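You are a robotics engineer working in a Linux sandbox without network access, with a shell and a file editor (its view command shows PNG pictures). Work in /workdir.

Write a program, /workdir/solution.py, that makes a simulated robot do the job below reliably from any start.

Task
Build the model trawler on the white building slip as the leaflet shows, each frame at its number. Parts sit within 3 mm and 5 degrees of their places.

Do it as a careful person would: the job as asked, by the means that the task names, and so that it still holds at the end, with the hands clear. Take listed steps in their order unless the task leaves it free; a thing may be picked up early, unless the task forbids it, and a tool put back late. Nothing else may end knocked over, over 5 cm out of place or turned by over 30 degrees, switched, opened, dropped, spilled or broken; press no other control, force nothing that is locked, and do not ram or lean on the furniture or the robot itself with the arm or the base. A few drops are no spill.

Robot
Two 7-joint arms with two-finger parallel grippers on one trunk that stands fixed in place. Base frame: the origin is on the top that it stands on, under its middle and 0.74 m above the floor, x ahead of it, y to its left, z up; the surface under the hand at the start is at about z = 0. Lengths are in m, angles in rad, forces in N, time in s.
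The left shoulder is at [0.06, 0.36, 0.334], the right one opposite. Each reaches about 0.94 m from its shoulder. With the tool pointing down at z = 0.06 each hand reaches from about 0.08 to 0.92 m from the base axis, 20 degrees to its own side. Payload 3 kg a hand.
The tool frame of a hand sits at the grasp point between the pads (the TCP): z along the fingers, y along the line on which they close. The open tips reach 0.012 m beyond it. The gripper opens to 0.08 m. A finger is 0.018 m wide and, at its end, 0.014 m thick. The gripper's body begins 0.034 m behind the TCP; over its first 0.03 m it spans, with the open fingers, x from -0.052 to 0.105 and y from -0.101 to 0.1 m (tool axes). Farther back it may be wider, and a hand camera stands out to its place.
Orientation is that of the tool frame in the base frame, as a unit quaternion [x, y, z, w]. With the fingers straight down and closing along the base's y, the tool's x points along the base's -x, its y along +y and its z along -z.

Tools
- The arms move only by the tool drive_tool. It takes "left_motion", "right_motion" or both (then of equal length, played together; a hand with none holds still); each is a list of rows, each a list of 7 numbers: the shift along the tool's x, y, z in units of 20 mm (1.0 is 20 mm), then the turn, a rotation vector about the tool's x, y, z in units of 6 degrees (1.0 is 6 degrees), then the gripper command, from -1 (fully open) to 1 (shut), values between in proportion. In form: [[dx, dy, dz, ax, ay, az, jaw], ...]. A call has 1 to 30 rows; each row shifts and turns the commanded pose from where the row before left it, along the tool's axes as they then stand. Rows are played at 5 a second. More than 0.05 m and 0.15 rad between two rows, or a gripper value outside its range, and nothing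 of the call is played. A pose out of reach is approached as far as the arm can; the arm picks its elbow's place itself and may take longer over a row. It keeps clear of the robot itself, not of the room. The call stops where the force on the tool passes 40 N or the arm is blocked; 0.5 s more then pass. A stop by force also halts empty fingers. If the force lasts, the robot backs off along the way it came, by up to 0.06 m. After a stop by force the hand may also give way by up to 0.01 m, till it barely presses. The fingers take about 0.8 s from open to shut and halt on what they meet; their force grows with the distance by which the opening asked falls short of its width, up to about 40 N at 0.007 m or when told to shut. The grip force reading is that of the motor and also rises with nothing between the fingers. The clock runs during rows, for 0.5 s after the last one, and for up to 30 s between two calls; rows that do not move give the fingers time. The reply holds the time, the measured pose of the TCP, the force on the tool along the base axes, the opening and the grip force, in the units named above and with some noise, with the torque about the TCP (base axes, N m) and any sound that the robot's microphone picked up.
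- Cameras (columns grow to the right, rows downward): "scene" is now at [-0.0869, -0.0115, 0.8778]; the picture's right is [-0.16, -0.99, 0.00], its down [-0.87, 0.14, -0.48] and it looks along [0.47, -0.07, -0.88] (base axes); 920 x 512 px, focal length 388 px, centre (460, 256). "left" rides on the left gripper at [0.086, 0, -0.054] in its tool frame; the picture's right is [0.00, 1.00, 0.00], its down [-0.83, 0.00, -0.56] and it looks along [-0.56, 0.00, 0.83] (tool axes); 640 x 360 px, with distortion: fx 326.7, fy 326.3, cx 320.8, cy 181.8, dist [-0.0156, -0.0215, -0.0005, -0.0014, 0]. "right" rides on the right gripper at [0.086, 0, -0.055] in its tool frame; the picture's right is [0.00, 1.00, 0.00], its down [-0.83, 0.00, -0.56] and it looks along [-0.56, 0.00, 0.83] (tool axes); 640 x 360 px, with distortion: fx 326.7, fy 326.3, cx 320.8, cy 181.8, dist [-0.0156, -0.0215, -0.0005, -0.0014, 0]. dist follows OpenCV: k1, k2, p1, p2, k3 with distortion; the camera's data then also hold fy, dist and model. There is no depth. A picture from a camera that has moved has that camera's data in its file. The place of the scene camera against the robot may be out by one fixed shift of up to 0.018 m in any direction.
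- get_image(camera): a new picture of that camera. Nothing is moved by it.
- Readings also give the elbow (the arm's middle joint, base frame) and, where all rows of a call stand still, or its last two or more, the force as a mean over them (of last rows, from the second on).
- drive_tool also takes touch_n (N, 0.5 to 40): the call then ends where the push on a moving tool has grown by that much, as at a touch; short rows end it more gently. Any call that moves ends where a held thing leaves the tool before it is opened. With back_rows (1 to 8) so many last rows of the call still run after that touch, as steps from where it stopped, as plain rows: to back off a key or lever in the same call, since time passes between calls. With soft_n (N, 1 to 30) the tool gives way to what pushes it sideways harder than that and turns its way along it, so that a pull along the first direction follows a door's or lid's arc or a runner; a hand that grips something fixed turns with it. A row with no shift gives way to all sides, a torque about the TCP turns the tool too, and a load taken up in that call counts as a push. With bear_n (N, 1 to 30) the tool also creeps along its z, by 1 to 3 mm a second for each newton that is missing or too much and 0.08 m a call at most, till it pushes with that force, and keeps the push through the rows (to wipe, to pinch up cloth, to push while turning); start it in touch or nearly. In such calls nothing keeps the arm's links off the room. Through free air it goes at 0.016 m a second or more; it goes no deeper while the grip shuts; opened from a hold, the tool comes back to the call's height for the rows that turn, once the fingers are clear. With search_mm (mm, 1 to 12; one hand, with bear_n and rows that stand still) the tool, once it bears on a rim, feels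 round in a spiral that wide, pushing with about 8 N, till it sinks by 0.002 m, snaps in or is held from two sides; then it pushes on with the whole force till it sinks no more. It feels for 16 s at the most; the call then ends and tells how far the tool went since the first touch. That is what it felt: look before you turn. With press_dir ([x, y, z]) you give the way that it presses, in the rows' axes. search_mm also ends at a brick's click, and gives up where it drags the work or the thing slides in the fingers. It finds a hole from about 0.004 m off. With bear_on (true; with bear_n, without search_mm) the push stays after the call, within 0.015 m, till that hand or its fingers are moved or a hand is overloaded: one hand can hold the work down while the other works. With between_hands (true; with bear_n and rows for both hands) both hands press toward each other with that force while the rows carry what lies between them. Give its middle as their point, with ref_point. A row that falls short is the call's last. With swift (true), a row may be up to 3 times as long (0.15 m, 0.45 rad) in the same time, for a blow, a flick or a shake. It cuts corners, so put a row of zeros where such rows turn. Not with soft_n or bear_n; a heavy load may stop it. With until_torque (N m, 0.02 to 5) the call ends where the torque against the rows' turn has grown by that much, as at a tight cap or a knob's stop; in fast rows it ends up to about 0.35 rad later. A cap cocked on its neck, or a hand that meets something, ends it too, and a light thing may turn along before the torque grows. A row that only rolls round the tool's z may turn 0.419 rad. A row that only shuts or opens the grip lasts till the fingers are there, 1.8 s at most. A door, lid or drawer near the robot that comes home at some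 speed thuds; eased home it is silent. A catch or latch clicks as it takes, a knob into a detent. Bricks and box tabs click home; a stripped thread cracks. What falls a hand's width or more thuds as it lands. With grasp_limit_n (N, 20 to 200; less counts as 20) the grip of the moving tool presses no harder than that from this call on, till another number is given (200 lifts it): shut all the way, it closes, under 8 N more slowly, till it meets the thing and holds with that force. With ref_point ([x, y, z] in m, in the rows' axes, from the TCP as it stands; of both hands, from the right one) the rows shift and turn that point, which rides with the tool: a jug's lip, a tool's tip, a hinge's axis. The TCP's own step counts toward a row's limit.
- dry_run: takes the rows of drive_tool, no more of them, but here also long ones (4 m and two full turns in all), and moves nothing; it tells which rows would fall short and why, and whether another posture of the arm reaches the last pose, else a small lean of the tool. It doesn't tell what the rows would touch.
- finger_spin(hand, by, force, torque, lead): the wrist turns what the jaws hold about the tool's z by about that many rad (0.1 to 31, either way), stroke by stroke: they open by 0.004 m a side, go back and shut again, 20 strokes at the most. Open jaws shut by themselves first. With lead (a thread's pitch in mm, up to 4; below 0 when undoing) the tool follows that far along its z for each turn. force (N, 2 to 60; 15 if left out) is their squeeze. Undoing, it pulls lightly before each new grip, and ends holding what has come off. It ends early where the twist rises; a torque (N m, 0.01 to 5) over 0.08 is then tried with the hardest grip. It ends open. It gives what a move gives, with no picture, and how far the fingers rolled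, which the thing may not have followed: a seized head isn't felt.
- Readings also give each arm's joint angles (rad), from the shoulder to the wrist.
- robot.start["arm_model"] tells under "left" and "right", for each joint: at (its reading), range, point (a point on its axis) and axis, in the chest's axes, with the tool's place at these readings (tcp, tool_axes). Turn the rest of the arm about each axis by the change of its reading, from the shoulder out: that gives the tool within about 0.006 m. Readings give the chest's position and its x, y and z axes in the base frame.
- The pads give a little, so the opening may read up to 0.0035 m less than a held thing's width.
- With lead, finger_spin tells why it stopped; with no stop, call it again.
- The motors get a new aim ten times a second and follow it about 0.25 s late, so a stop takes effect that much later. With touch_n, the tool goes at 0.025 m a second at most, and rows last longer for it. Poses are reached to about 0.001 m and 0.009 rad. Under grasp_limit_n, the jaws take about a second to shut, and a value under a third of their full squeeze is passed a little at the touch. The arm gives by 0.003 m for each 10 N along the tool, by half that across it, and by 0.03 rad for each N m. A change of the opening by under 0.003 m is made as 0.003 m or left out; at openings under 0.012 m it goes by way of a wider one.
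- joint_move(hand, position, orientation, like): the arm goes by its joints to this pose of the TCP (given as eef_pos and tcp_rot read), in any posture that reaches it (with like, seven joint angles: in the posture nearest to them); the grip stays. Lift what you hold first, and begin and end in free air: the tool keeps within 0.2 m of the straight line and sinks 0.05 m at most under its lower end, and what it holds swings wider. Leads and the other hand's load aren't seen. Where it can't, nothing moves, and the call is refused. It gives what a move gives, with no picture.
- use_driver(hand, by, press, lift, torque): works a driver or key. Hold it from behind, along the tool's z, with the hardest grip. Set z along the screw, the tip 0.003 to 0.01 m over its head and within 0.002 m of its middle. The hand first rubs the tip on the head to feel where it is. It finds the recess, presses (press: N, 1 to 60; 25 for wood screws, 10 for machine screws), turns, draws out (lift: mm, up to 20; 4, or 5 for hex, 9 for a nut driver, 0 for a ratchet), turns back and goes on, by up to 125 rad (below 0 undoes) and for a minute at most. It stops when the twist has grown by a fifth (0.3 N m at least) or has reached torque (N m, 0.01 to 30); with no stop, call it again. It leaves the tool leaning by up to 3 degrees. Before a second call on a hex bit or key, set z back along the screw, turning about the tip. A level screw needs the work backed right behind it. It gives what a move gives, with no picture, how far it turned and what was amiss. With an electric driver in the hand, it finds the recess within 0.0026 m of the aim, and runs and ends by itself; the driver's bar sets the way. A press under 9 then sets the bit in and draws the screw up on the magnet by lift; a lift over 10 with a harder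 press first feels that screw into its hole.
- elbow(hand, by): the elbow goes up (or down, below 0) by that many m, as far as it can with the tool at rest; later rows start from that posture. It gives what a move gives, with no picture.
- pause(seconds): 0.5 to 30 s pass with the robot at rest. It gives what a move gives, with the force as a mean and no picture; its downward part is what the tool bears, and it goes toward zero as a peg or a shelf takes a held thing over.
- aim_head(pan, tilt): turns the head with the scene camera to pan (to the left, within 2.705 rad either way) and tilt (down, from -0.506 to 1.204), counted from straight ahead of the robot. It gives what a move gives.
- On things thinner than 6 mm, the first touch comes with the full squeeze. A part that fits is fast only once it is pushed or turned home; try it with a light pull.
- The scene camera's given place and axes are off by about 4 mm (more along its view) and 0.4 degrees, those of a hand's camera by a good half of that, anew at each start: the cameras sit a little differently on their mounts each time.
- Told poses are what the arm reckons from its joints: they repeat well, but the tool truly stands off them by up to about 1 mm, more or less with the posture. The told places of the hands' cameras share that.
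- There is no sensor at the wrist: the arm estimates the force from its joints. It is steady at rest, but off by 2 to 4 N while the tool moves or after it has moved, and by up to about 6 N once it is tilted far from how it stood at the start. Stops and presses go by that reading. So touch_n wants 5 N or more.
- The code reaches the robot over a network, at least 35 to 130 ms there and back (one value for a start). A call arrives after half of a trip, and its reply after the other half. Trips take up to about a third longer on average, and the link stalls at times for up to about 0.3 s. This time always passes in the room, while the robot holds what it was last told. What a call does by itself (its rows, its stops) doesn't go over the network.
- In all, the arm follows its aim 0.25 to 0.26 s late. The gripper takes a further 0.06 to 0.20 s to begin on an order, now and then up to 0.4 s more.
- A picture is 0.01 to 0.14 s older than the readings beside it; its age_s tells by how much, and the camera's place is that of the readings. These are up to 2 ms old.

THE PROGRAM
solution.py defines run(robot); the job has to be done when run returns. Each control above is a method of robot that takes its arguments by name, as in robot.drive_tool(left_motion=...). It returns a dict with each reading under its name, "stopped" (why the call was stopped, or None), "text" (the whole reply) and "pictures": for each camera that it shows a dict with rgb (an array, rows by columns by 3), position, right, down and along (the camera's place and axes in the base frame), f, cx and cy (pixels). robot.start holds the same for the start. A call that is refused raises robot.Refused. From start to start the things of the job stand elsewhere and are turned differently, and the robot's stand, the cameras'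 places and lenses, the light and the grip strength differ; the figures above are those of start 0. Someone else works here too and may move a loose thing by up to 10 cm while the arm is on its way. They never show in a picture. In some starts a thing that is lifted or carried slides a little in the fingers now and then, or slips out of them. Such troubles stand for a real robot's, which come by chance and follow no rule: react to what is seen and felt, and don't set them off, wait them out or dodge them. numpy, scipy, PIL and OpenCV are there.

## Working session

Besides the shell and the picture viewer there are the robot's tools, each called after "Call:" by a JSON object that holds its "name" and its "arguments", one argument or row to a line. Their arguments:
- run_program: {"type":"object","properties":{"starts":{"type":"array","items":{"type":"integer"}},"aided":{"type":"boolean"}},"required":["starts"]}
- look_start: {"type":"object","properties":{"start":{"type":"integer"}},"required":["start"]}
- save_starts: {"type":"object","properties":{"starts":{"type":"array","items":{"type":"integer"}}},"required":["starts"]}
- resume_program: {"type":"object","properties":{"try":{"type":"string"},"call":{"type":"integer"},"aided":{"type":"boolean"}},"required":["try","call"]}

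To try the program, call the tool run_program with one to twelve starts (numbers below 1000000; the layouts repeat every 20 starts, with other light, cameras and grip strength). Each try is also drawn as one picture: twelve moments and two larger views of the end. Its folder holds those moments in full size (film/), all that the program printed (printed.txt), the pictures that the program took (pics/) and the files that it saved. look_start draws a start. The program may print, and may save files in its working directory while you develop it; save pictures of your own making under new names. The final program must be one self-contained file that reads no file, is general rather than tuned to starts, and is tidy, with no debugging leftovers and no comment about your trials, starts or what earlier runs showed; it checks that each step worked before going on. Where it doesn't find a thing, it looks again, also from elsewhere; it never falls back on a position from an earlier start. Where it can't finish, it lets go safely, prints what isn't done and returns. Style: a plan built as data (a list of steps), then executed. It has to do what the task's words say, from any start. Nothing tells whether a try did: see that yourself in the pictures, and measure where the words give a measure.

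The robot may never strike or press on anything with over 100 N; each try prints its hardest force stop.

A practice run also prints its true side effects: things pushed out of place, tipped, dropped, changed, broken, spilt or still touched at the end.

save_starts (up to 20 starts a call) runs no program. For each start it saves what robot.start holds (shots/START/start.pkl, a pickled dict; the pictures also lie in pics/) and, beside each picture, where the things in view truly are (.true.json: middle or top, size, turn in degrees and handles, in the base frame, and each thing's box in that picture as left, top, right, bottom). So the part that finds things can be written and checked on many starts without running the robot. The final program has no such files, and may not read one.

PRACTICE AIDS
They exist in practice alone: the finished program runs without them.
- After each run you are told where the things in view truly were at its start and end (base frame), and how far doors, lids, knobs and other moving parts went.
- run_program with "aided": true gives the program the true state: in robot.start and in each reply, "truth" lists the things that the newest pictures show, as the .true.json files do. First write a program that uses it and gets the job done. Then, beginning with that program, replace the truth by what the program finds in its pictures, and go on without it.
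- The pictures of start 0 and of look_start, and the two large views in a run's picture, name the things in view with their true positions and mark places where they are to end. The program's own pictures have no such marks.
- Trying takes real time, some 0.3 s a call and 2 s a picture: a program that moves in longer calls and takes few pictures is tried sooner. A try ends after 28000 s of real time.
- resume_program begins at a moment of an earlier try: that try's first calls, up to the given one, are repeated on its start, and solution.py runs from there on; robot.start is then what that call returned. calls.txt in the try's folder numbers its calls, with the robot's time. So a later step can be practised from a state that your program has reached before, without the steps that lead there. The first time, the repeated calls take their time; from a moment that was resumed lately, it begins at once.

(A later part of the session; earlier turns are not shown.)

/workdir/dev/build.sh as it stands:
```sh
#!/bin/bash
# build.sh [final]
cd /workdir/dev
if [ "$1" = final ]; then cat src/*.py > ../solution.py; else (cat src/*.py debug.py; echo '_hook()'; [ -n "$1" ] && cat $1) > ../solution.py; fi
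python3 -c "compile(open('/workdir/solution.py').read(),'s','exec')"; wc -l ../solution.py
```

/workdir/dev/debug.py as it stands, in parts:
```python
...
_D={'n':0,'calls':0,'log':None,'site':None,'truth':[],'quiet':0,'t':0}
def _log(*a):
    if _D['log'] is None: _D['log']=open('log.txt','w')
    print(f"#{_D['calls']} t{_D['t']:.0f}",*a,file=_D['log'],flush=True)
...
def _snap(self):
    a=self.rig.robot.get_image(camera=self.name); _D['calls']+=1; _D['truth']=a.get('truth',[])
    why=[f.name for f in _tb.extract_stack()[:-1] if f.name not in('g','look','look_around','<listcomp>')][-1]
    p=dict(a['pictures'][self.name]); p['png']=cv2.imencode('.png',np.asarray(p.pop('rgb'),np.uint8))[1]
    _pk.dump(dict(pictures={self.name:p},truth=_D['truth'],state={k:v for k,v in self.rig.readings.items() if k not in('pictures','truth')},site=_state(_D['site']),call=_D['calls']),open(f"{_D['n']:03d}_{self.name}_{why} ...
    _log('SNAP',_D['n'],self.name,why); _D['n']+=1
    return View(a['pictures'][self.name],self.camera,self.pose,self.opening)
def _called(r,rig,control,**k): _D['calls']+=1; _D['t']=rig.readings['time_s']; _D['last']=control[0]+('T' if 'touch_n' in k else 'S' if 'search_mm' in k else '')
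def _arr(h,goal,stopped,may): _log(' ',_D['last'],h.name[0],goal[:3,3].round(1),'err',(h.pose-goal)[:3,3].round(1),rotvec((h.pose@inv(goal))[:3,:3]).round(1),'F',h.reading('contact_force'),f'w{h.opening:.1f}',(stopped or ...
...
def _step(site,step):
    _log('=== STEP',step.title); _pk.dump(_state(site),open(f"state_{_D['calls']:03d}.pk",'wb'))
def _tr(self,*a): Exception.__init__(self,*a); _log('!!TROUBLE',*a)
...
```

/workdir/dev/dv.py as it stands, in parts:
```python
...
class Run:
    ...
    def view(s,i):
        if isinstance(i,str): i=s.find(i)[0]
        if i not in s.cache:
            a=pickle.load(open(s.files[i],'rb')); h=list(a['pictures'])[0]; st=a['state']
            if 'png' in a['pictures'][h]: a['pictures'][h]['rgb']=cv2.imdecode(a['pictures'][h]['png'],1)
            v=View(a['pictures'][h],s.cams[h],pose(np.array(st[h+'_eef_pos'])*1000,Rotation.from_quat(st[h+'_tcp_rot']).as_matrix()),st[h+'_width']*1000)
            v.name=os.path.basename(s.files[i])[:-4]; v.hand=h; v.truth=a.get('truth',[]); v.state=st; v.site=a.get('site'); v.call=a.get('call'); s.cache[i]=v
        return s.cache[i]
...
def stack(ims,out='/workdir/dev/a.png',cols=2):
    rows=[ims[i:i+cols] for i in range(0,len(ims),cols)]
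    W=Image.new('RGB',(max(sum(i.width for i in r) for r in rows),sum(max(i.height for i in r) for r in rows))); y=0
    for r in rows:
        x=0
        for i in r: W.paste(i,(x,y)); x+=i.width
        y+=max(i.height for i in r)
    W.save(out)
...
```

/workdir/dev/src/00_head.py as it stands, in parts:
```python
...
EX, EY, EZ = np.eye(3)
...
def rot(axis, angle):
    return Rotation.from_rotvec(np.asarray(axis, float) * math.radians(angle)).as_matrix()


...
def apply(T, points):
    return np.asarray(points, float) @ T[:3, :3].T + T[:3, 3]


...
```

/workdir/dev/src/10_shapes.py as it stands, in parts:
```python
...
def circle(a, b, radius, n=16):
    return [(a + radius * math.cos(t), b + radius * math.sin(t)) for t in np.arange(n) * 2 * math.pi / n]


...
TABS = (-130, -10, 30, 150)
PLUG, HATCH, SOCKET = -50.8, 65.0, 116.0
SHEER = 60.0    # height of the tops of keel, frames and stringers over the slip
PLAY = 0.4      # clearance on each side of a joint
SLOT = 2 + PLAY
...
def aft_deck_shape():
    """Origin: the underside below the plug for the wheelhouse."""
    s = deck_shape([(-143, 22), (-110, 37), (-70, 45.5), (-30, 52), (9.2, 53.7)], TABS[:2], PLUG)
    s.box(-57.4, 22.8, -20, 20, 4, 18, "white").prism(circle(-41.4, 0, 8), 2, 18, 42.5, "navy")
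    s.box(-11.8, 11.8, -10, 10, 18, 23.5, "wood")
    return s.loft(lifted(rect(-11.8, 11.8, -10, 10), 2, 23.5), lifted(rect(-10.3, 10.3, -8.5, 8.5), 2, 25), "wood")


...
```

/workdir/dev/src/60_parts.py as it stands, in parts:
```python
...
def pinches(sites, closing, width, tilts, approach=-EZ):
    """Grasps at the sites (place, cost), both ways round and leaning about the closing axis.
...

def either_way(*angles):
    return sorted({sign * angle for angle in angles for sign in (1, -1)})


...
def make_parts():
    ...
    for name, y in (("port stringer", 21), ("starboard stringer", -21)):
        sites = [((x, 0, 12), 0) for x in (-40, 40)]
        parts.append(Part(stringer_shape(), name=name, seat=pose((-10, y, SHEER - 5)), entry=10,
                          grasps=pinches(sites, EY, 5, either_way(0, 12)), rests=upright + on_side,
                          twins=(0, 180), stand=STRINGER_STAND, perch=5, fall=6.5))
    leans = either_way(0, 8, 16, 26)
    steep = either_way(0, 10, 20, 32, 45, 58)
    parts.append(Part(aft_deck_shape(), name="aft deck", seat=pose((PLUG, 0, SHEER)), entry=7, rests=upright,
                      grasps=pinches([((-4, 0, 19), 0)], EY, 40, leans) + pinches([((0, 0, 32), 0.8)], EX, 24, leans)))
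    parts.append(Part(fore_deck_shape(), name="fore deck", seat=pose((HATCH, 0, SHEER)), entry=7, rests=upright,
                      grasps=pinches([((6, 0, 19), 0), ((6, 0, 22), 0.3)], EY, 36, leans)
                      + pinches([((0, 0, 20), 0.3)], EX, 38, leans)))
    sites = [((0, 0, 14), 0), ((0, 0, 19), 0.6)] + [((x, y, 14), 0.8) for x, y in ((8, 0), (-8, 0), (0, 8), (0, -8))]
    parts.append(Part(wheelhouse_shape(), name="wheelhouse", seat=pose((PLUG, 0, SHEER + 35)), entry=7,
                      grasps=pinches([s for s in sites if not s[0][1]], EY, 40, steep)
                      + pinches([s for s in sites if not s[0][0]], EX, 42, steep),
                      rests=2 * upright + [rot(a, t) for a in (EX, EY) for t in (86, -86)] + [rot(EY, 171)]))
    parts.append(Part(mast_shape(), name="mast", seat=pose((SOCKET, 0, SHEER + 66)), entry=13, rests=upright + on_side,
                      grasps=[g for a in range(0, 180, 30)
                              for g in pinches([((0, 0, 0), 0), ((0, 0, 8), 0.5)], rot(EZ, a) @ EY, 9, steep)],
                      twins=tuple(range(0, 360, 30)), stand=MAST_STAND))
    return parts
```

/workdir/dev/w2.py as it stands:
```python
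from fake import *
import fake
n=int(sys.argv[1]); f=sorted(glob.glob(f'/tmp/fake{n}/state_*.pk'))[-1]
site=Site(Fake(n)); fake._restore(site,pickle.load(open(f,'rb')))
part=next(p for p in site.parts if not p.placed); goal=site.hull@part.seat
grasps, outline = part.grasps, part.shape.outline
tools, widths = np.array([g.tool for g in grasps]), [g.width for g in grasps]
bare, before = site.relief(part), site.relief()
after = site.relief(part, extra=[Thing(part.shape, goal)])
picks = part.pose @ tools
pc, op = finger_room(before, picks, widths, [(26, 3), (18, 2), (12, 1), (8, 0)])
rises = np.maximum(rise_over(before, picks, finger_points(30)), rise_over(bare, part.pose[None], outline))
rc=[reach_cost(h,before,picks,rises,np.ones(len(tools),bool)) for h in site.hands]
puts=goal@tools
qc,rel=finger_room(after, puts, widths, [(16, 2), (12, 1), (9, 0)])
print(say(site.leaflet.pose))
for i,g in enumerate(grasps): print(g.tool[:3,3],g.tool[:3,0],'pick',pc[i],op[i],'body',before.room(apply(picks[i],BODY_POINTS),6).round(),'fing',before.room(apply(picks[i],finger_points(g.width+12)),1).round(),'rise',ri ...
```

```bash
cd /workdir/runs; ls; ls 009_start5 | grep -i -E "aft|fore"; for r in 009_start5 009_start9 009_start13; do grep -n -i -B12 -A1 "^aft deck" $r/printed.txt $r/log*.txt 2>/dev/null | cut -c1-200 | head -16; done
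```

```text
002_start1
003_start0
004_start0
005_start0
006_start3
007_start1
008_start1
009_start13
009_start15
009_start2
009_start5
009_start7
009_start9
010_start5
043_right_aft deck_pre.pkl
044_right_aft deck_hover.pkl
045_right_aft deck_fail.pkl
046_right_aft deck_done.pkl
047_right_fore deck_pre.pkl
048_right_fore deck_hover.pkl
049_right_fore deck_fail.pkl
050_right_fore deck_done.pkl
009_start5/printed.txt-114-#174 t=286.0 right lift z=82.6 err [ 0.7 -0.1 -0.5] rot [-0.11 -0.11  0.01] F [0.1, -1.1, -1.5] M [0.02, -0.01, -0.03] w 22.8 g 27.4 stop None
009_start5/printed.txt-115-#175 t=288.2 right travel z=132.2 err [-0.6  0.7  0.2] rot [-0.47 -0.09 -0.08] F [-1.3, -0.5, -0.2] M [0.08, -0.17, -0.04] w 22.8 g 26.9 stop None
009_start5/printed.txt-116-#178 t=290.4 right down z=124.4 err [-0.1  0.   8.9] rot [0.   0.02 0.  ] F [-1.0, -1.3, 1.7] M [0.14, -0.22, -0.1] w 22.8 g 26.9 stop stopped in row 3 (right hand): the for
009_start5/printed.txt-117-#180 t=292.3 right retry(0.8, 0) z=124.0 err [0.4 0.2 8.5] rot [0.   0.02 0.  ] F [-0.3, -1.4, 1.8] M [-0.07, -0.03, -0.1] w 22.8 g 26.6 stop stopped in row 3 (right hand): 
009_start5/printed.txt-118-#182 t=294.3 right retry(-0.8, 0) z=124.1 err [ 0.4 -0.3  8.6] rot [0.   0.02 0.  ] F [-0.7, -0.6, 1.0] M [0.13, 0.0, -0.14] w 22.8 g 26.6 stop stopped in row 3 (right hand)
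009_start5/printed.txt-119-#184 t=296.4 right retry(0, 0.8) z=124.2 err [ 0.5 -0.   8.7] rot [0.   0.02 0.  ] F [-0.3, -1.0, 0.6] M [0.02, 0.01, -0.19] w 22.8 g 26.9 stop stopped in row 3 (right hand)
009_start5/printed.txt-120-#186 t=298.3 right retry(0, -0.8) z=124.0 err [-0.1  0.   8.5] rot [0.   0.02 0.  ] F [0.2, 0.4, 0.2] M [-0.02, 0.09, -0.15] w 22.8 g 26.9 stop stopped in row 3 (right hand)
009_start5/printed.txt-121-#188 t=300.3 right retry(1.6, 0) z=123.9 err [-0.7  0.5  8.4] rot [ 0.11 -0.09 -0.12] F [-0.4, -0.4, 0.1] M [0.0, -0.06, -0.24] w 22.8 g 26.9 stop stopped in row 3 (right ha
009_start5/printed.txt-122-#190 t=302.3 right retry(-1.6, 0) z=123.8 err [ 0.4 -0.7  8.3] rot [-0.01 -0.09 -0.11] F [-0.2, -0.6, 0.2] M [0.08, -0.03, -0.21] w 22.8 g 27.3 stop stopped in row 3 (right 
009_start5/printed.txt-123-!!FAILED aft deck
009_start5/printed.txt-124-#192 t=303.2 right centre z=123.8 err [-0.6  0.7 -0.3] rot [-0.01 -0.09 -0.11] F [-0.3, -0.9, 0.1] M [0.09, 0.0, -0.22] w 22.8 g 26.7 stop None
009_start5/printed.txt-125-#193 t=304.2 right grip z=124.0 err [356.7 150.7 124. ] rot [0. 0. 0.] F [-0.2, -0.6, 0.2] M [0.11, 0.0, -0.23] w 32.9 g 0.2 stop None
009_start5/printed.txt:126:aft deck (array([356., 169., 114.]), -90.0, 3) keel (array([359.,  83.,  59.]), -90.0, 4)
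009_start5/printed.txt-127-#196 t=308.3 right travel z=79.3 err [-0.5  0.7 -0.7] rot [ 0.11  0.14 -0.01] F [-1.1, -0.7, 0.6] M [0.07, -0.16, -0.01] w 48.0 g 0.1 stop None
009_start9/printed.txt-116-#175 t=308.8 right lift z=82.7 err [-0.1 -0.6 -0.8] rot [ 0.11  0.   -0.12] F [-0.3, -1.0, -1.8] M [-0.02, -0.14, -0.07] w 23.0 g 22.5 stop None
009_start9/printed.txt-117-#176 t=311.0 right travel z=131.6 err [-0.1  0.3 -0.4] rot [-0.23 -0.09  0.02] F [0.2, -0.3, -0.4] M [-0.14, -0.02, 0.1] w 23.0 g 22.9 stop None
009_start9/printed.txt-118-#179 t=313.2 right down z=124.5 err [0.2 0.2 9. ] rot [ 0.23  0.15 -0.02] F [-0.2, -0.4, -0.6] M [0.09, -0.02, 0.1] w 23.0 g 23.1 stop stopped in row 3 (right hand): the for
009_start9/printed.txt-119-#181 t=315.3 right retry(0.8, 0) z=124.2 err [-0.6  0.3  8.7] rot [ 0.   -0.09  0.  ] F [0.0, -1.0, -0.2] M [0.08, -0.04, 0.08] w 23.0 g 23.5 stop stopped in row 3 (right ha
009_start9/printed.txt-120-#183 t=317.3 right retry(-0.8, 0) z=124.3 err [0.8 0.1 8.8] rot [ 0.   -0.09  0.  ] F [0.2, -0.7, 0.8] M [-0.03, -0.06, 0.01] w 23.0 g 23.4 stop stopped in row 3 (right hand
009_start9/printed.txt-121-#185 t=319.3 right retry(0, 0.8) z=124.4 err [-1.1 -0.2  8.9] rot [-0.11 -0.09  0.01] F [0.2, -0.3, 1.0] M [-0.09, 0.04, 0.06] w 23.0 g 22.8 stop stopped in row 3 (right han
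009_start9/printed.txt-122-#187 t=321.5 right retry(0, -0.8) z=124.3 err [ 1.1 -0.3  8.8] rot [ 0.11  0.14 -0.12] F [0.4, -0.4, 1.3] M [-0.1, 0.0, -0.01] w 23.0 g 23.3 stop stopped in row 4 (right han
009_start9/printed.txt-123-#189 t=323.6 right retry(1.6, 0) z=124.3 err [0.  0.6 8.8] rot [-0.12 -0.2  -0.11] F [1.4, -0.4, 1.6] M [0.1, 0.1, 0.15] w 23.0 g 23.2 stop stopped in row 3 (right hand): th
009_start9/printed.txt-124-#191 t=325.7 right retry(-1.6, 0) z=124.1 err [ 0.2 -0.1  8.6] rot [-0.01 -0.2  -0.11] F [0.8, -0.2, 1.4] M [-0.01, -0.1, 0.08] w 23.0 g 23.2 stop stopped in row 3 (right ha
009_start9/printed.txt-125-!!FAILED aft deck
009_start9/printed.txt-126-#193 t=326.6 right centre z=124.4 err [-0.9 -0.4 -0. ] rot [0.03 0.38 0.46] F [1.8, -0.5, 0.4] M [-0.09, 0.21, -0.07] w 23.0 g 23.0 stop None
009_start9/printed.txt-127-#194 t=327.6 right grip z=124.5 err [356.6 149.9 124.5] rot [0. 0. 0.] F [1.5, -0.9, 1.1] M [0.04, 0.12, -0.06] w 33.0 g 0.0 stop None
009_start9/printed.txt:128:aft deck (array([354., 168., 114.]), -90.0, 4) keel (array([359.,  82.,  59.]), -90.0, 4)
009_start9/printed.txt-129-#197 t=331.8 right travel z=79.3 err [ 0.1 -0.1 -0.7] rot [-0.21  0.01  0.14] F [0.8, 1.8, 2.0] M [-0.16, -0.17, 0.3] w 48.0 g 0.0 stop None
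009_start13/printed.txt-112-#168 t=273.2 left lift z=83.0 err [ 0.   0.4 -0.7] rot [ 0.11  0.   -0.01] F [0.4, -0.4, 0.7] M [0.08, 0.05, -0.15] w 22.8 g 37.8 stop None
009_start13/printed.txt-113-#169 t=275.4 left travel z=132.8 err [0.5 0.4 0.8] rot [0.12 0.14 0.11] F [0.2, 1.6, 2.8] M [-0.13, -0.09, 0.07] w 22.8 g 37.6 stop None
009_start13/printed.txt-114-#172 t=277.5 left down z=124.6 err [ 0.2 -0.5  9.1] rot [ 0.11  0.14 -0.01] F [0.5, 1.2, 2.7] M [-0.1, -0.08, 0.15] w 22.8 g 38.0 stop stopped in row 3 (left hand): the for
009_start13/printed.txt-115-#174 t=279.6 left retry(0.8, 0) z=124.2 err [0.1 0.2 8.7] rot [-0.11 -0.32  0.01] F [1.0, 0.4, 3.6] M [0.04, -0.03, 0.05] w 22.8 g 38.2 stop stopped in row 4 (left hand): t
009_start13/printed.txt-116-#176 t=281.8 left retry(-0.8, 0) z=124.5 err [-0.2 -0.8  9. ] rot [-0.11  0.02  0.01] F [1.2, 0.9, 2.4] M [-0.06, 0.0, 0.14] w 22.8 g 38.2 stop stopped in row 4 (left hand)
009_start13/printed.txt-117-#178 t=283.7 left retry(0, 0.8) z=124.6 err [0.2 0.  9.1] rot [-0.11  0.02  0.01] F [1.0, 0.5, 1.5] M [-0.15, -0.04, 0.15] w 22.8 g 38.0 stop stopped in row 3 (left hand): 
009_start13/printed.txt-118-#180 t=285.8 left retry(0, -0.8) z=124.4 err [0.1 0.3 8.9] rot [-0.11  0.02  0.01] F [1.6, 1.3, 1.7] M [-0.07, 0.0, 0.14] w 22.8 g 38.4 stop stopped in row 3 (left hand): t
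009_start13/printed.txt-119-#182 t=287.9 left retry(1.6, 0) z=124.6 err [ 0.2 -0.6  9.1] rot [ 0.23  0.14 -0.02] F [1.7, 0.9, 1.5] M [-0.12, -0.02, 0.02] w 22.8 g 38.0 stop stopped in row 4 (left hand
009_start13/printed.txt-120-#184 t=290.0 left retry(-1.6, 0) z=124.5 err [-0.1  0.1  9. ] rot [ 0.11  0.14 -0.01] F [1.0, 0.1, 1.5] M [-0.03, -0.06, 0.03] w 22.8 g 38.2 stop stopped in row 3 (left han
009_start13/printed.txt-121-!!FAILED aft deck
009_start13/printed.txt-122-#186 t=290.9 left centre z=124.6 err [-0.5  0.7 -0.2] rot [-0.11 -0.43  0.01] F [0.4, 0.1, 1.2] M [-0.03, -0.11, 0.06] w 22.8 g 38.3 stop None
009_start13/printed.txt-123-#187 t=291.9 left grip z=124.7 err [356.9 -49.4 124.7] rot [0. 0. 0.] F [0.5, 0.0, 1.7] M [-0.04, -0.07, 0.03] w 32.7 g 0.1 stop None
009_start13/printed.txt:124:aft deck (array([356., -31., 114.]), -90.0, 4) keel (array([ 359., -118.,   59.]), -90.0, 4)
009_start13/printed.txt-125-#190 t=296.0 left travel z=79.8 err [ 0.3  0.5 -0.2] rot [ 0.2  -0.11 -0.26] F [0.5, 0.7, 2.0] M [-0.07, 0.02, 0.06] w 47.9 g 0.2 stop None
```

```bash
cd /workdir/runs; grep -E "^(aft|fore) deck|FAILED" */printed.txt | cut -c1-150; grep -B22 "^aft deck" 009_start5/printed.txt | head -10 | cut -c1-170 | tail -4
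cd ../dev; export OMP_NUM_THREADS=1; python3 - <<'E'
from dv import *
r=Run('009_start5'); ims=[]
for n in ('043','044','045','046'):
    v=r.view(n); ims.append(Image.fromarray(v.rgb.astype(np.uint8)).rotate(180))
stack(ims)
E
```

```text
009_start13/printed.txt:!!FAILED aft deck
009_start13/printed.txt:aft deck (array([356., -31., 114.]), -90.0, 4) keel (array([ 359., -118.,   59.]), -90.0, 4)
009_start15/printed.txt:!!FAILED aft deck
009_start15/printed.txt:aft deck (array([355.,  17., 114.]), -90.0, 4) keel (array([359., -67.,  59.]), -90.0, 4)
009_start2/printed.txt:aft deck (array([336., 173.,  42.]), -95.0, 15) keel (array([451., -74.,  55.]), -46.0, 41)
009_start2/printed.txt:!!FAILED fore deck
009_start2/printed.txt:fore deck (array([326., -11.,  43.]), -74.0, 35) keel (array([474., -74.,  58.]), -38.0, 58)
009_start5/printed.txt:!!FAILED aft deck
009_start5/printed.txt:aft deck (array([356., 169., 114.]), -90.0, 3) keel (array([359.,  83.,  59.]), -90.0, 4)
009_start5/printed.txt:!!FAILED fore deck
009_start5/printed.txt:fore deck (array([357.,   6., 102.]), -90.0, 4) keel (array([359.,  83.,  59.]), -90.0, 4)
009_start5/printed.txt:!!FAILED trawler wheelhouse
009_start7/printed.txt:!!FAILED aft deck
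009_start7/printed.txt:aft deck (array([355., 167., 114.]), -90.0, 4) keel (array([359.,  83.,  59.]), -90.0, 4)
009_start7/printed.txt:!!FAILED fore deck
009_start7/printed.txt:fore deck (array([356.,   7., 102.]), -90.0, 4) keel (array([359.,  83.,  59.]), -90.0, 4)
009_start7/printed.txt:!!FAILED trawler mast
009_start9/printed.txt:!!FAILED aft deck
009_start9/printed.txt:aft deck (array([354., 168., 114.]), -90.0, 4) keel (array([359.,  82.,  59.]), -90.0, 4)
009_start9/printed.txt:!!FAILED fore deck
009_start9/printed.txt:fore deck (array([357.,   6., 102.]), -90.0, 4) keel (array([359.,  82.,  59.]), -90.0, 4)
009_start9/printed.txt:!!FAILED trawler wheelhouse
009_start9/printed.txt:!!FAILED trawler mast
#167 t=275.9 right go z=198.0 err [ 0.2 -0.6  0.4] rot [ 0.24 -0.08 -0.  ] F [-0.9, -0.4, -0.9] M [0.01, -0.09, 0.04] w 59.5 g 0.0 stop None
#169 t=280.6 right travel z=89.9 err [-0.1  0.2 -1.1] rot [-0.11  0.26  0.12] F [0.0, -0.9, 0.2] M [0.2, 0.03, -0.07] w 32.6 g 0.1 stop None
#172 t=283.0 right go z=41.1 err [-0.6 -0.8  0.1] rot [ 0.01 -0.2   0.11] F [-0.8, -1.4, 2.4] M [0.08, 0.02, -0.09] w 32.4 g 0.0 stop None
#173 t=284.2 right grip z=41.1 err [474.2 173.7  41.1] rot [0. 0. 0.] F [-0.8, -1.1, 1.1] M [0.14, 0.05, -0.07] w 22.8 g 27.3 stop None
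```

View /workdir/dev/a.png

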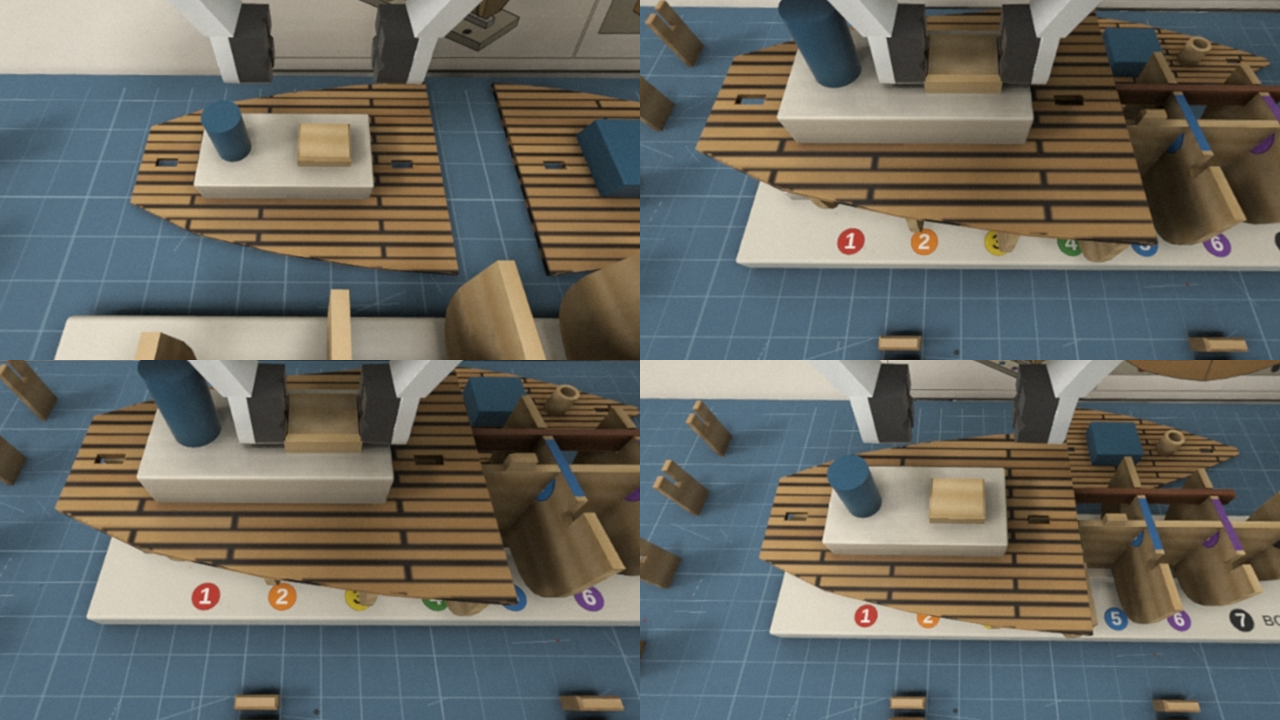

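```bash
cd /workdir/dev; export OMP_NUM_THREADS=1 OPENBLAS_NUM_THREADS=1
python3 - <<'E'
s=open('src/60_parts.py').read()
s=s.replace("""grasps=pinches([((-4, 0, 19), 0)], EY, 40, leans) + pinches([((0, 0, 32), 0.8)], EX, 24, leans)))""",
"""grasps=pinches([((-4, 0, 19), 0)], EY, 40, leans)
                      + all_round([((FUNNEL, 0, 39), 0.5), ((FUNNEL, 0, 45), 1.2)], 16, leans)))""")
s=s.replace("""grasps=[g for a in range(0, 180, 30)
                              for g in pinches([((0, 0, 0), 0), ((0, 0, 8), 0.5)], rot(EZ, a) @ EY, 9, steep)],""","""grasps=all_round([((0, 0, 0), 0), ((0, 0, 8), 0.5)], 9, steep),""")
s=s.replace('''def either_way(''','''def all_round(sites, width, tilts):
    """Grasps on something round that stands upright."""
    return [grasp for yaw in range(0, 180, 30) for grasp in pinches(sites, rot(EZ, yaw) @ EY, width, tilts)]


def either_way(''')
open('src/60_parts.py','w').write(s)
s=open('src/10_shapes.py').read()
s=s.replace("PLUG, HATCH, SOCKET = -50.8, 65.0, 116.0\n","PLUG, HATCH, SOCKET = -50.8, 65.0, 116.0\nFUNNEL = -41.4  # from the plug\n").replace("circle(-41.4, 0, 8)","circle(FUNNEL, 0, 8)")
open('src/10_shapes.py','w').write(s)
E
(python3 fake.py 5 > /tmp/f5.txt 2>&1 &  python3 fake.py 13 > /tmp/f13.txt 2>&1; wait); cat /tmp/f5.txt /tmp/f13.txt; grep -hE "PLAN (aft|fore|wheel|mast)|TROUBLE|IS_SEATED False|CHECK_HOLD False" /tmp/fake5/log.txt /tmp/fake13/log.txt | cut -c1-200
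```

```text
seat the fore deck: the fore deck cannot be gripped as it lies
seat the fore deck: the fore deck cannot be gripped as it lies
seat the fore deck: the fore deck cannot be gripped as it lies
seat the fore deck: the fore deck cannot be gripped as it lies
Not done: seat the fore deck; seat the wheelhouse; seat the mast; take the hands away
62.936312437057495 301.3228998536932
seat the fore deck: the fore deck cannot be gripped as it lies
seat the fore deck: the fore deck cannot be gripped as it lies
seat the fore deck: the fore deck cannot be gripped as it lies
seat the fore deck: the fore deck cannot be gripped as it lies
Not done: seat the fore deck; seat the wheelhouse; seat the mast; take the hands away
65.86262440681458 297.4992588619758
#196 t274 PLAN aft deck [475.4 173.7  10.1] yaw -90.0 tilt 0.0 left cost 1.25 at [-41.4   0.   39. ] x [ 0.5  -0.87  0.  ] z [ 0.  0. -1.] twin 1.0 open 42.0 32.0
#211 t290 PLAN fore deck [475.4  20.4  10. ] yaw -90.0 tilt 0.0 None
#211 t290 !!TROUBLE the fore deck cannot be gripped as it lies
#216 t295 PLAN fore deck [475.4  20.3  10.1] yaw -90.0 tilt 0.0 None
#216 t295 !!TROUBLE the fore deck cannot be gripped as it lies
#220 t298 PLAN fore deck [475.4  20.3  10.2] yaw -90.0 tilt 0.1 None
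#220 t298 !!TROUBLE the fore deck cannot be gripped as it lies
#224 t301 PLAN fore deck [475.4  20.3  10.2] yaw -90.0 tilt 0.0 None
#224 t301 !!TROUBLE the fore deck cannot be gripped as it lies
#174 t234 IS_SEATED False
#191 t257 CHECK_HOLD False
#197 t263 IS_SEATED False
#202 t268 PLAN aft deck [475.4 -26.3  10. ] yaw -90.0 tilt 0.0 left cost 0.50 at [-41.4   0.   39. ] x [ 0.5  -0.87  0.  ] z [ 0.  0. -1.] twin 1.0 open 42.0 32.0
#217 t286 PLAN fore deck [ 475.4 -179.7   10. ] yaw -90.0 tilt 0.0 None
#217 t286 !!TROUBLE the fore deck cannot be gripped as it lies
#222 t291 PLAN fore deck [ 475.4 -179.7   10.2] yaw -90.0 tilt 0.1 None
#222 t291 !!TROUBLE the fore deck cannot be gripped as it lies
#226 t294 PLAN fore deck [ 475.4 -179.7   10.2] yaw -90.0 tilt 0.0 None
#226 t294 !!TROUBLE the fore deck cannot be gripped as it lies
#230 t297 PLAN fore deck [ 475.4 -179.6   10.2] yaw -90.0 tilt 0.0 None
#230 t297 !!TROUBLE the fore deck cannot be gripped as it lies
```

```bash
cd /workdir/dev; export OMP_NUM_THREADS=1 OPENBLAS_NUM_THREADS=1; sed -i 's/\[c\[i\].round(1) for c in rc\]/np.array(rc)[:,i].round(1)/' w2.py; python3 w2.py 5 | tail -14
```

```text
[ 0.  0. 20.] [ 0.    0.9  -0.44] pick inf 0.0 body -75.0 fing 1.0 rise 34.0 [0.  0.2] put inf
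[ 0.  0. 20.] [ 0.    0.96 -0.28] pick inf 0.0 body -50.0 fing 1.0 rise 33.0 [0. 0.] put inf
[ 0.  0. 20.] [ 0.    0.99 -0.14] pick inf 0.0 body -29.0 fing 2.0 rise 32.0 [0. 0.] put inf
[ 0.  0. 20.] [-0.  1.  0.] pick inf 0.0 body -2.0 fing 3.0 rise 31.0 [0. 0.] put inf
[ 0.  0. 20.] [-0.    0.99  0.14] pick 0.6 50.0 body 26.0 fing 2.0 rise 32.0 [0. 0.] put inf
[ 0.  0. 20.] [-0.    0.96  0.28] pick 1.2 50.0 body 31.0 fing 1.0 rise 33.0 [inf inf] put inf
[ 0.  0. 20.] [-0.    0.9   0.44] pick inf 0.0 body -7.0 fing 1.0 rise 34.0 [inf inf] put inf
[ 0.  0. 20.] [ 0.   -0.9   0.44] pick 0.6 50.0 body 32.0 fing 1.0 rise 34.0 [0.  0.2] put inf
[ 0.  0. 20.] [ 0.   -0.96  0.28] pick 0.6 50.0 body 17.0 fing 1.0 rise 33.0 [0. 0.] put inf
[ 0.  0. 20.] [ 0.   -0.99  0.14] pick 1.2 50.0 body 4.0 fing 2.0 rise 32.0 [0. 0.] put inf
[ 0.  0. 20.] [ 0. -1.  0.] pick inf 0.0 body -8.0 fing 3.0 rise 31.0 [0. 0.] put inf
[ 0.  0. 20.] [ 0.   -0.99 -0.14] pick inf 0.0 body -31.0 fing 2.0 rise 32.0 [0. 0.] put inf
[ 0.  0. 20.] [ 0.   -0.96 -0.28] pick inf 0.0 body -47.0 fing 1.0 rise 33.0 [inf inf] put inf
[ 0.  0. 20.] [ 0.   -0.9  -0.44] pick inf 0.0 body -68.0 fing 1.0 rise 34.0 [inf inf] put inf
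```

```bash
cd /workdir/dev; export OMP_NUM_THREADS=1 OPENBLAS_NUM_THREADS=1
sed -i 's/pinches(\[((0, 0, 20), 0.3)\], EX, 38, leans)/pinches([((0, 0, 21), 0.3)], EX, 38, leans)/' src/60_parts.py
(python3 fake.py 5 > /tmp/f5.txt 2>&1 &  python3 fake.py 13 > /tmp/f13.txt 2>&1; wait); cat /tmp/f5.txt /tmp/f13.txt; grep -hE "PLAN (aft|fore|wheel|mast)|TROUBLE|IS_SEATED False|CHECK_HOLD False" /tmp/fake5/log.txt /tmp/fake13/log.txt | cut -c1-200
```

```text
The trawler is built.
62.423861503601074 354.5175433460832
The trawler is built.
64.71173906326294 349.4755790653089
#196 t274 PLAN aft deck [475.4 173.7  10.1] yaw -90.0 tilt 0.0 left cost 1.25 at [-41.4   0.   39. ] x [ 0.5  -0.87  0.  ] z [ 0.  0. -1.] twin 1.0 open 42.0 32.0
#211 t290 PLAN fore deck [475.4  20.4  10. ] yaw -90.0 tilt 0.0 left cost 1.59 at [ 0.  0. 21.] x [-0.    0.99  0.14] z [ 0.    0.14 -0.99] twin 1.0 open 50.0 50.0
#226 t308 PLAN wheelhouse [ 371. -287.   27.] yaw 53.8 tilt 0.0 left cost 1.34 at [ 0.  0. 14.] x [-0.98  0.    0.17] z [-0.17  0.   -0.98] twin 1.0 open 66.0 56.0
#240 t329 PLAN mast [ 487.3 -225.    72. ] yaw -143.6 tilt 0.0 right cost 0.90 at [0. 0. 8.] x [ 1. -0.  0.] z [ 0.  0. -1.] twin -0.9 open 35.0 25.0
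#174 t234 IS_SEATED False
#191 t257 CHECK_HOLD False
#197 t263 IS_SEATED False
#202 t268 PLAN aft deck [475.4 -26.3  10. ] yaw -90.0 tilt 0.0 left cost 0.50 at [-41.4   0.   39. ] x [ 0.5  -0.87  0.  ] z [ 0.  0. -1.] twin 1.0 open 42.0 32.0
#217 t286 PLAN fore deck [ 475.4 -179.7   10. ] yaw -90.0 tilt 0.0 left cost 1.91 at [ 0.  0. 21.] x [-0.    0.99  0.14] z [ 0.    0.14 -0.99] twin 1.0 open 50.0 50.0
#233 t305 PLAN wheelhouse [ 476.3 -505.7   23.4] yaw 147.9 tilt 16.2 right cost 0.40 at [ 0.  0. 14.] x [ 1. -0.  0.] z [ 0.  0. -1.] twin 1.0 open 66.0 56.0
#253 t329 PLAN mast [ 487.3 -424.9   72. ] yaw -173.2 tilt 0.0 right cost 0.93 at [0. 0. 8.] x [-0.85  0.49 -0.17] z [ 0.15 -0.09 -0.98] twin 0.9 open 35.0 25.0
#261 t340 CHECK_HOLD False
```

```bash
cd /workdir/dev; python3 - <<'E'
s=open('debug.py').read()
s=s.replace("    _log('SNAP',_D['n'],self.name,why); _D['n']+=1\n","""    _log('SNAP',_D['n'],self.name,why,_truths()); _D['n']+=1\n""")
s=s.replace("def _called(","""def _truths():
    p=_D.get('part'); out=''
    if p is None or p.pose is None: return out
    for q in dict.fromkeys([p,_D['site'].parts[0]]):
        c=apply(q.pose,q.shape.middle); ts=[t for t in _D['truth'] if q.name.split()[0 if 'frame' in q.name or 'deck' in q.name else -1] in t['name']]
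        if ts:
            t=min(ts,key=lambda t:np.linalg.norm(np.array(t['centre'])*1000-c)); out+=f" TRUE {q.name} d{(np.array(t['centre'])*1000-c).round(1)} yaw {t.get('yaw')} tilt {t.get('tilt',0)}"
    return out
def _called(""")
s=s.replace("    _log('=== STEP',step.title);","    _D['part']=step.arguments[0] if step.arguments and isinstance(step.arguments[0],Part) else None\n    _log('=== STEP',step.title);")
open('debug.py','w').write(s)
E
./build.sh
```

```text
1704 ../solution.py
```

Call:
{"name": "run_program", "arguments": {
  "starts": [1,5,13,16],
  "aided": true
}}

```text
start 1: the program ran to its end; ended at 532 s after 305 calls; force stops 0; side effects: none; picture: runs/011_start1/film.png
truly, at the start (base frame, m): plywood keel middle [0.269, -0.018, 0.044], turned -90.0 degrees; hull frame middle [0.357, 0.26, 0.042], turned 0.0 degrees; hull frame middle [0.297, -0.28, 0.038], turned 0.0 degrees; hull frame middle [0.477, 0.26, 0.036], turned 0.0 degrees; hull frame middle [0.417, -0.28, 0.036], turned 0.0 degrees; hull frame middle [0.297, 0.26, 0.036], turned 0.0 degrees; hull frame middle [0.357, -0.28, 0.036], turned 0.0 degrees; hull frame middle [0.417, 0.26, 0.037], turned 0.0 degrees; brown stringer middle [0.217, 0.125, 0.02], turned -90.0 degrees; brown stringer middle [0.217, -0.145, 0.02], turned -90.0 degrees; aft deck middle [0.475, 0.09, 0.031], turned -90.0 degrees; fore deck middle [0.475, -0.109, 0.02], turned -90.0 degrees; trawler wheelhouse middle [0.502, -0.277, 0.029], turned -130.0 degrees; trawler mast middle [0.487, -0.325, 0.055], turned -90.0 degrees; leaflet middle [0.642, -0.01, 0.133], turned -90.0 degrees; building slip middle [0.357, 0.0, 0.023], turned -90.0 degrees
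truly, at the end (base frame, m): plywood keel middle [0.356, -0.017, 0.06], turned -90.0 degrees; hull frame middle [0.355, 0.11, 0.068], turned -90.0 degrees; hull frame middle [0.355, 0.07, 0.064], turned -90.0 degrees; hull frame middle [0.355, 0.03, 0.062], turned 90.0 degrees; hull frame middle [0.355, -0.01, 0.062], turned -90.0 degrees; hull frame middle [0.355, -0.05, 0.062], turned -90.0 degrees; hull frame middle [0.355, -0.09, 0.062], turned 90.0 degrees; hull frame middle [0.355, -0.13, 0.063], turned 92.0 degrees; brown stringer middle [0.333, 0.01, 0.08], turned -90.0 degrees; brown stringer middle [0.376, 0.01, 0.082], turned 90.0 degrees; aft deck middle [0.353, 0.067, 0.107], turned -90.0 degrees; fore deck middle [0.353, -0.094, 0.095], turned -90.0 degrees; trawler wheelhouse middle [0.352, 0.05, 0.123], turned -90.0 degrees; trawler mast middle [0.264, -0.111, 0.015], turned -43.0 degrees; building slip middle [0.357, 0.0, 0.023], turned -90.0 degrees; trawler kit board middle [0.357, -0.01, 0.025], turned -90.0 degrees
seat the mast: the mast does not sit in its place
seat the mast: the mast cannot be gripped as it lies
seat the mast: the mast cannot be gripped as it lies
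seat the mast: the mast cannot be gripped as it lies
Not done: seat the mast; take the hands away

start 5: the program ran to its end; ended at 491 s after 261 calls; force stops 0; side effects: none; picture: runs/011_start5/film.png
truly, at the start (base frame, m): plywood keel middle [0.269, 0.082, 0.044], turned -90.0 degrees; hull frame middle [0.357, 0.36, 0.042], turned 0.0 degrees; hull frame middle [0.297, -0.18, 0.038], turned 0.0 degrees; hull frame middle [0.477, 0.36, 0.036], turned 0.0 degrees; hull frame middle [0.417, -0.18, 0.036], turned 0.0 degrees; hull frame middle [0.297, 0.36, 0.036], turned 0.0 degrees; hull frame middle [0.357, -0.18, 0.036], turned 0.0 degrees; hull frame middle [0.417, 0.36, 0.037], turned 0.0 degrees; brown stringer middle [0.217, 0.225, 0.02], turned -90.0 degrees; brown stringer middle [0.217, -0.045, 0.02], turned -90.0 degrees; aft deck middle [0.475, 0.19, 0.031], turned -90.0 degrees; fore deck middle [0.475, -0.009, 0.02], turned -90.0 degrees; trawler wheelhouse middle [0.371, -0.287, 0.029], turned 54.0 degrees; trawler mast middle [0.487, -0.225, 0.055], turned -90.0 degrees; leaflet middle [0.644, 0.02, 0.133], turned -90.0 degrees; building slip middle [0.357, 0.1, 0.023], turned -90.0 degrees
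truly, at the end (base frame, m): plywood keel middle [0.36, 0.082, 0.06], turned -90.0 degrees; hull frame middle [0.36, 0.209, 0.068], turned -90.0 degrees; hull frame middle [0.36, 0.169, 0.064], turned 90.0 degrees; hull frame middle [0.36, 0.13, 0.062], turned -90.0 degrees; hull frame middle [0.36, 0.09, 0.062], turned -90.0 degrees; hull frame middle [0.36, 0.05, 0.062], turned 90.0 degrees; hull frame middle [0.36, 0.01, 0.062], turned -90.0 degrees; brown stringer middle [0.219, 0.225, 0.02], turned -90.0 degrees; brown stringer middle [0.381, 0.109, 0.08], turned 90.0 degrees; aft deck middle [0.477, 0.189, 0.031], turned -90.0 degrees; fore deck middle [0.476, -0.011, 0.02], turned -90.0 degrees; trawler mast middle [0.487, -0.226, 0.055], turned -90.0 degrees; building slip middle [0.359, 0.099, 0.023], turned -90.0 degrees; trawler kit board middle [0.359, 0.089, 0.025], turned -90.0 degrees; leaflet middle [0.644, 0.02, 0.133], turned -90.0 degrees
seat the frame 7: the frame 7 cannot be gripped as it lies
seat the frame 7: the frame 7 cannot be gripped as it lies
seat the frame 7: the frame 7 cannot be gripped as it lies
seat the starboard stringer: joint_move was refused: it found no way there; nothing moved
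seat the starboard stringer: joint_move was refused: it found no way there; nothing moved
seat the starboard stringer: joint_move was refused: it found no way there; nothing moved
seat the starboard stringer: joint_move was refused: it found no way there; nothing moved
Not done: seat the starboard stringer; seat the aft deck; seat the fore deck; seat the wheelhouse; seat the mast; take the hands away

start 13: the program ran to its end; ended at 281 s after 150 calls; force stops 0; side effects: none; picture: runs/011_start13/film.png
truly, at the start (base frame, m): plywood keel middle [0.269, -0.118, 0.044], turned -90.0 degrees; hull frame middle [0.357, 0.16, 0.042], turned 0.0 degrees; hull frame middle [0.297, -0.38, 0.038], turned 0.0 degrees; hull frame middle [0.477, 0.16, 0.036], turned 0.0 degrees; hull frame middle [0.417, -0.38, 0.036], turned 0.0 degrees; hull frame middle [0.297, 0.16, 0.036], turned 0.0 degrees; hull frame middle [0.357, -0.38, 0.036], turned 0.0 degrees; hull frame middle [0.417, 0.16, 0.037], turned 0.0 degrees; brown stringer middle [0.217, 0.025, 0.02], turned -90.0 degrees; brown stringer middle [0.217, -0.245, 0.02], turned -90.0 degrees; aft deck middle [0.475, -0.01, 0.031], turned -90.0 degrees; fore deck middle [0.475, -0.209, 0.02], turned -90.0 degrees; trawler wheelhouse middle [0.477, -0.506, 0.025], turned 148.0 degrees; trawler mast middle [0.487, -0.425, 0.055], turned -90.0 degrees; leaflet middle [0.644, -0.069, 0.133], turned -89.0 degrees; building slip middle [0.357, -0.1, 0.023], turned -90.0 degrees
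truly, at the end (base frame, m): plywood keel middle [0.357, -0.117, 0.06], turned -90.0 degrees; hull frame middle [0.357, 0.01, 0.068], turned 90.0 degrees; hull frame middle [0.357, -0.03, 0.064], turned -90.0 degrees; hull frame middle [0.357, -0.07, 0.062], turned -90.0 degrees; hull frame middle [0.357, -0.109, 0.062], turned -90.0 degrees; hull frame middle [0.357, -0.15, 0.062], turned -90.0 degrees; hull frame middle [0.357, -0.19, 0.062], turned 90.0 degrees; hull frame middle [0.417, 0.16, 0.037], turned 0.0 degrees; brown stringer middle [0.217, 0.025, 0.02], turned -90.0 degrees; brown stringer middle [0.217, -0.245, 0.02], turned -90.0 degrees; aft deck middle [0.475, -0.01, 0.031], turned -90.0 degrees; fore deck middle [0.475, -0.209, 0.02], turned -90.0 degrees; trawler wheelhouse middle [0.477, -0.506, 0.025], turned 149.0 degrees; trawler mast middle [0.487, -0.425, 0.055], turned -90.0 degrees
seat the frame 7: the left hand has no clear way
seat the frame 7: the left hand has no clear way
seat the frame 7: the left hand has no clear way
seat the frame 7: the left hand has no clear way
Not done: seat the frame 7; seat the port stringer; seat the starboard stringer; seat the aft deck; seat the fore deck; seat the wheelhouse; seat the mast; take the hands away

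start 16: the program ran to its end; ended at 229 s after 96 calls; force stops 0; side effects: trawler keel is still touched; picture: runs/011_start16/film.png
truly, at the start (base frame, m): plywood keel middle [0.269, 0.032, 0.044], turned -90.0 degrees; hull frame middle [0.357, 0.31, 0.042], turned 0.0 degrees; hull frame middle [0.297, -0.23, 0.038], turned 0.0 degrees; hull frame middle [0.477, 0.31, 0.036], turned 0.0 degrees; hull frame middle [0.417, -0.23, 0.036], turned 0.0 degrees; hull frame middle [0.297, 0.31, 0.036], turned 0.0 degrees; hull frame middle [0.357, -0.23, 0.036], turned 0.0 degrees; hull frame middle [0.417, 0.31, 0.037], turned 0.0 degrees; brown stringer middle [0.217, 0.175, 0.02], turned -90.0 degrees; brown stringer middle [0.217, -0.095, 0.02], turned -90.0 degrees; aft deck middle [0.475, 0.14, 0.031], turned -90.0 degrees; fore deck middle [0.475, -0.059, 0.02], turned -90.0 degrees; trawler wheelhouse middle [0.536, -0.282, 0.029], turned -114.0 degrees; trawler mast middle [0.487, -0.275, 0.055], turned -90.0 degrees; leaflet middle [0.642, 0.04, 0.133], turned -90.0 degrees
truly, at the end (base frame, m): plywood keel middle [0.356, 0.047, 0.078], turned 90.0 degrees; hull frame middle [0.357, 0.31, 0.042], turned 0.0 degrees; hull frame middle [0.477, 0.31, 0.036], turned 0.0 degrees; hull frame middle [0.417, -0.23, 0.036], turned 0.0 degrees; hull frame middle [0.297, 0.31, 0.036], turned 0.0 degrees; hull frame middle [0.417, 0.31, 0.037], turned 0.0 degrees; brown stringer middle [0.217, 0.175, 0.02], turned -90.0 degrees; brown stringer middle [0.217, -0.095, 0.02], turned -90.0 degrees; aft deck middle [0.475, 0.14, 0.031], turned -90.0 degrees; fore deck middle [0.475, -0.059, 0.02], turned -90.0 degrees; trawler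 wheelhouse middle [0.536, -0.282, 0.029], turned -114.0 degrees; trawler mast middle [0.487, -0.275, 0.055], turned -90.0 degrees; building slip middle [0.357, 0.05, 0.023], turned -90.0 degrees; trawler kit board middle [0.357, 0.04, 0.025], turned -90.0 degrees; leaflet middle [0.642, 0.04, 0.133], turned -90.0 degrees
seat the keel: the keel does not go into its seat
Not done: seat the keel; seat the frame 1; seat the frame 2; seat the frame 3; seat the frame 4; seat the frame 5; seat the frame 6; seat the frame 7; seat the port stringer; seat the starboard stringer; seat the aft deck; seat the fore deck; seat the wheelhouse; seat the mast; take the hands away
```

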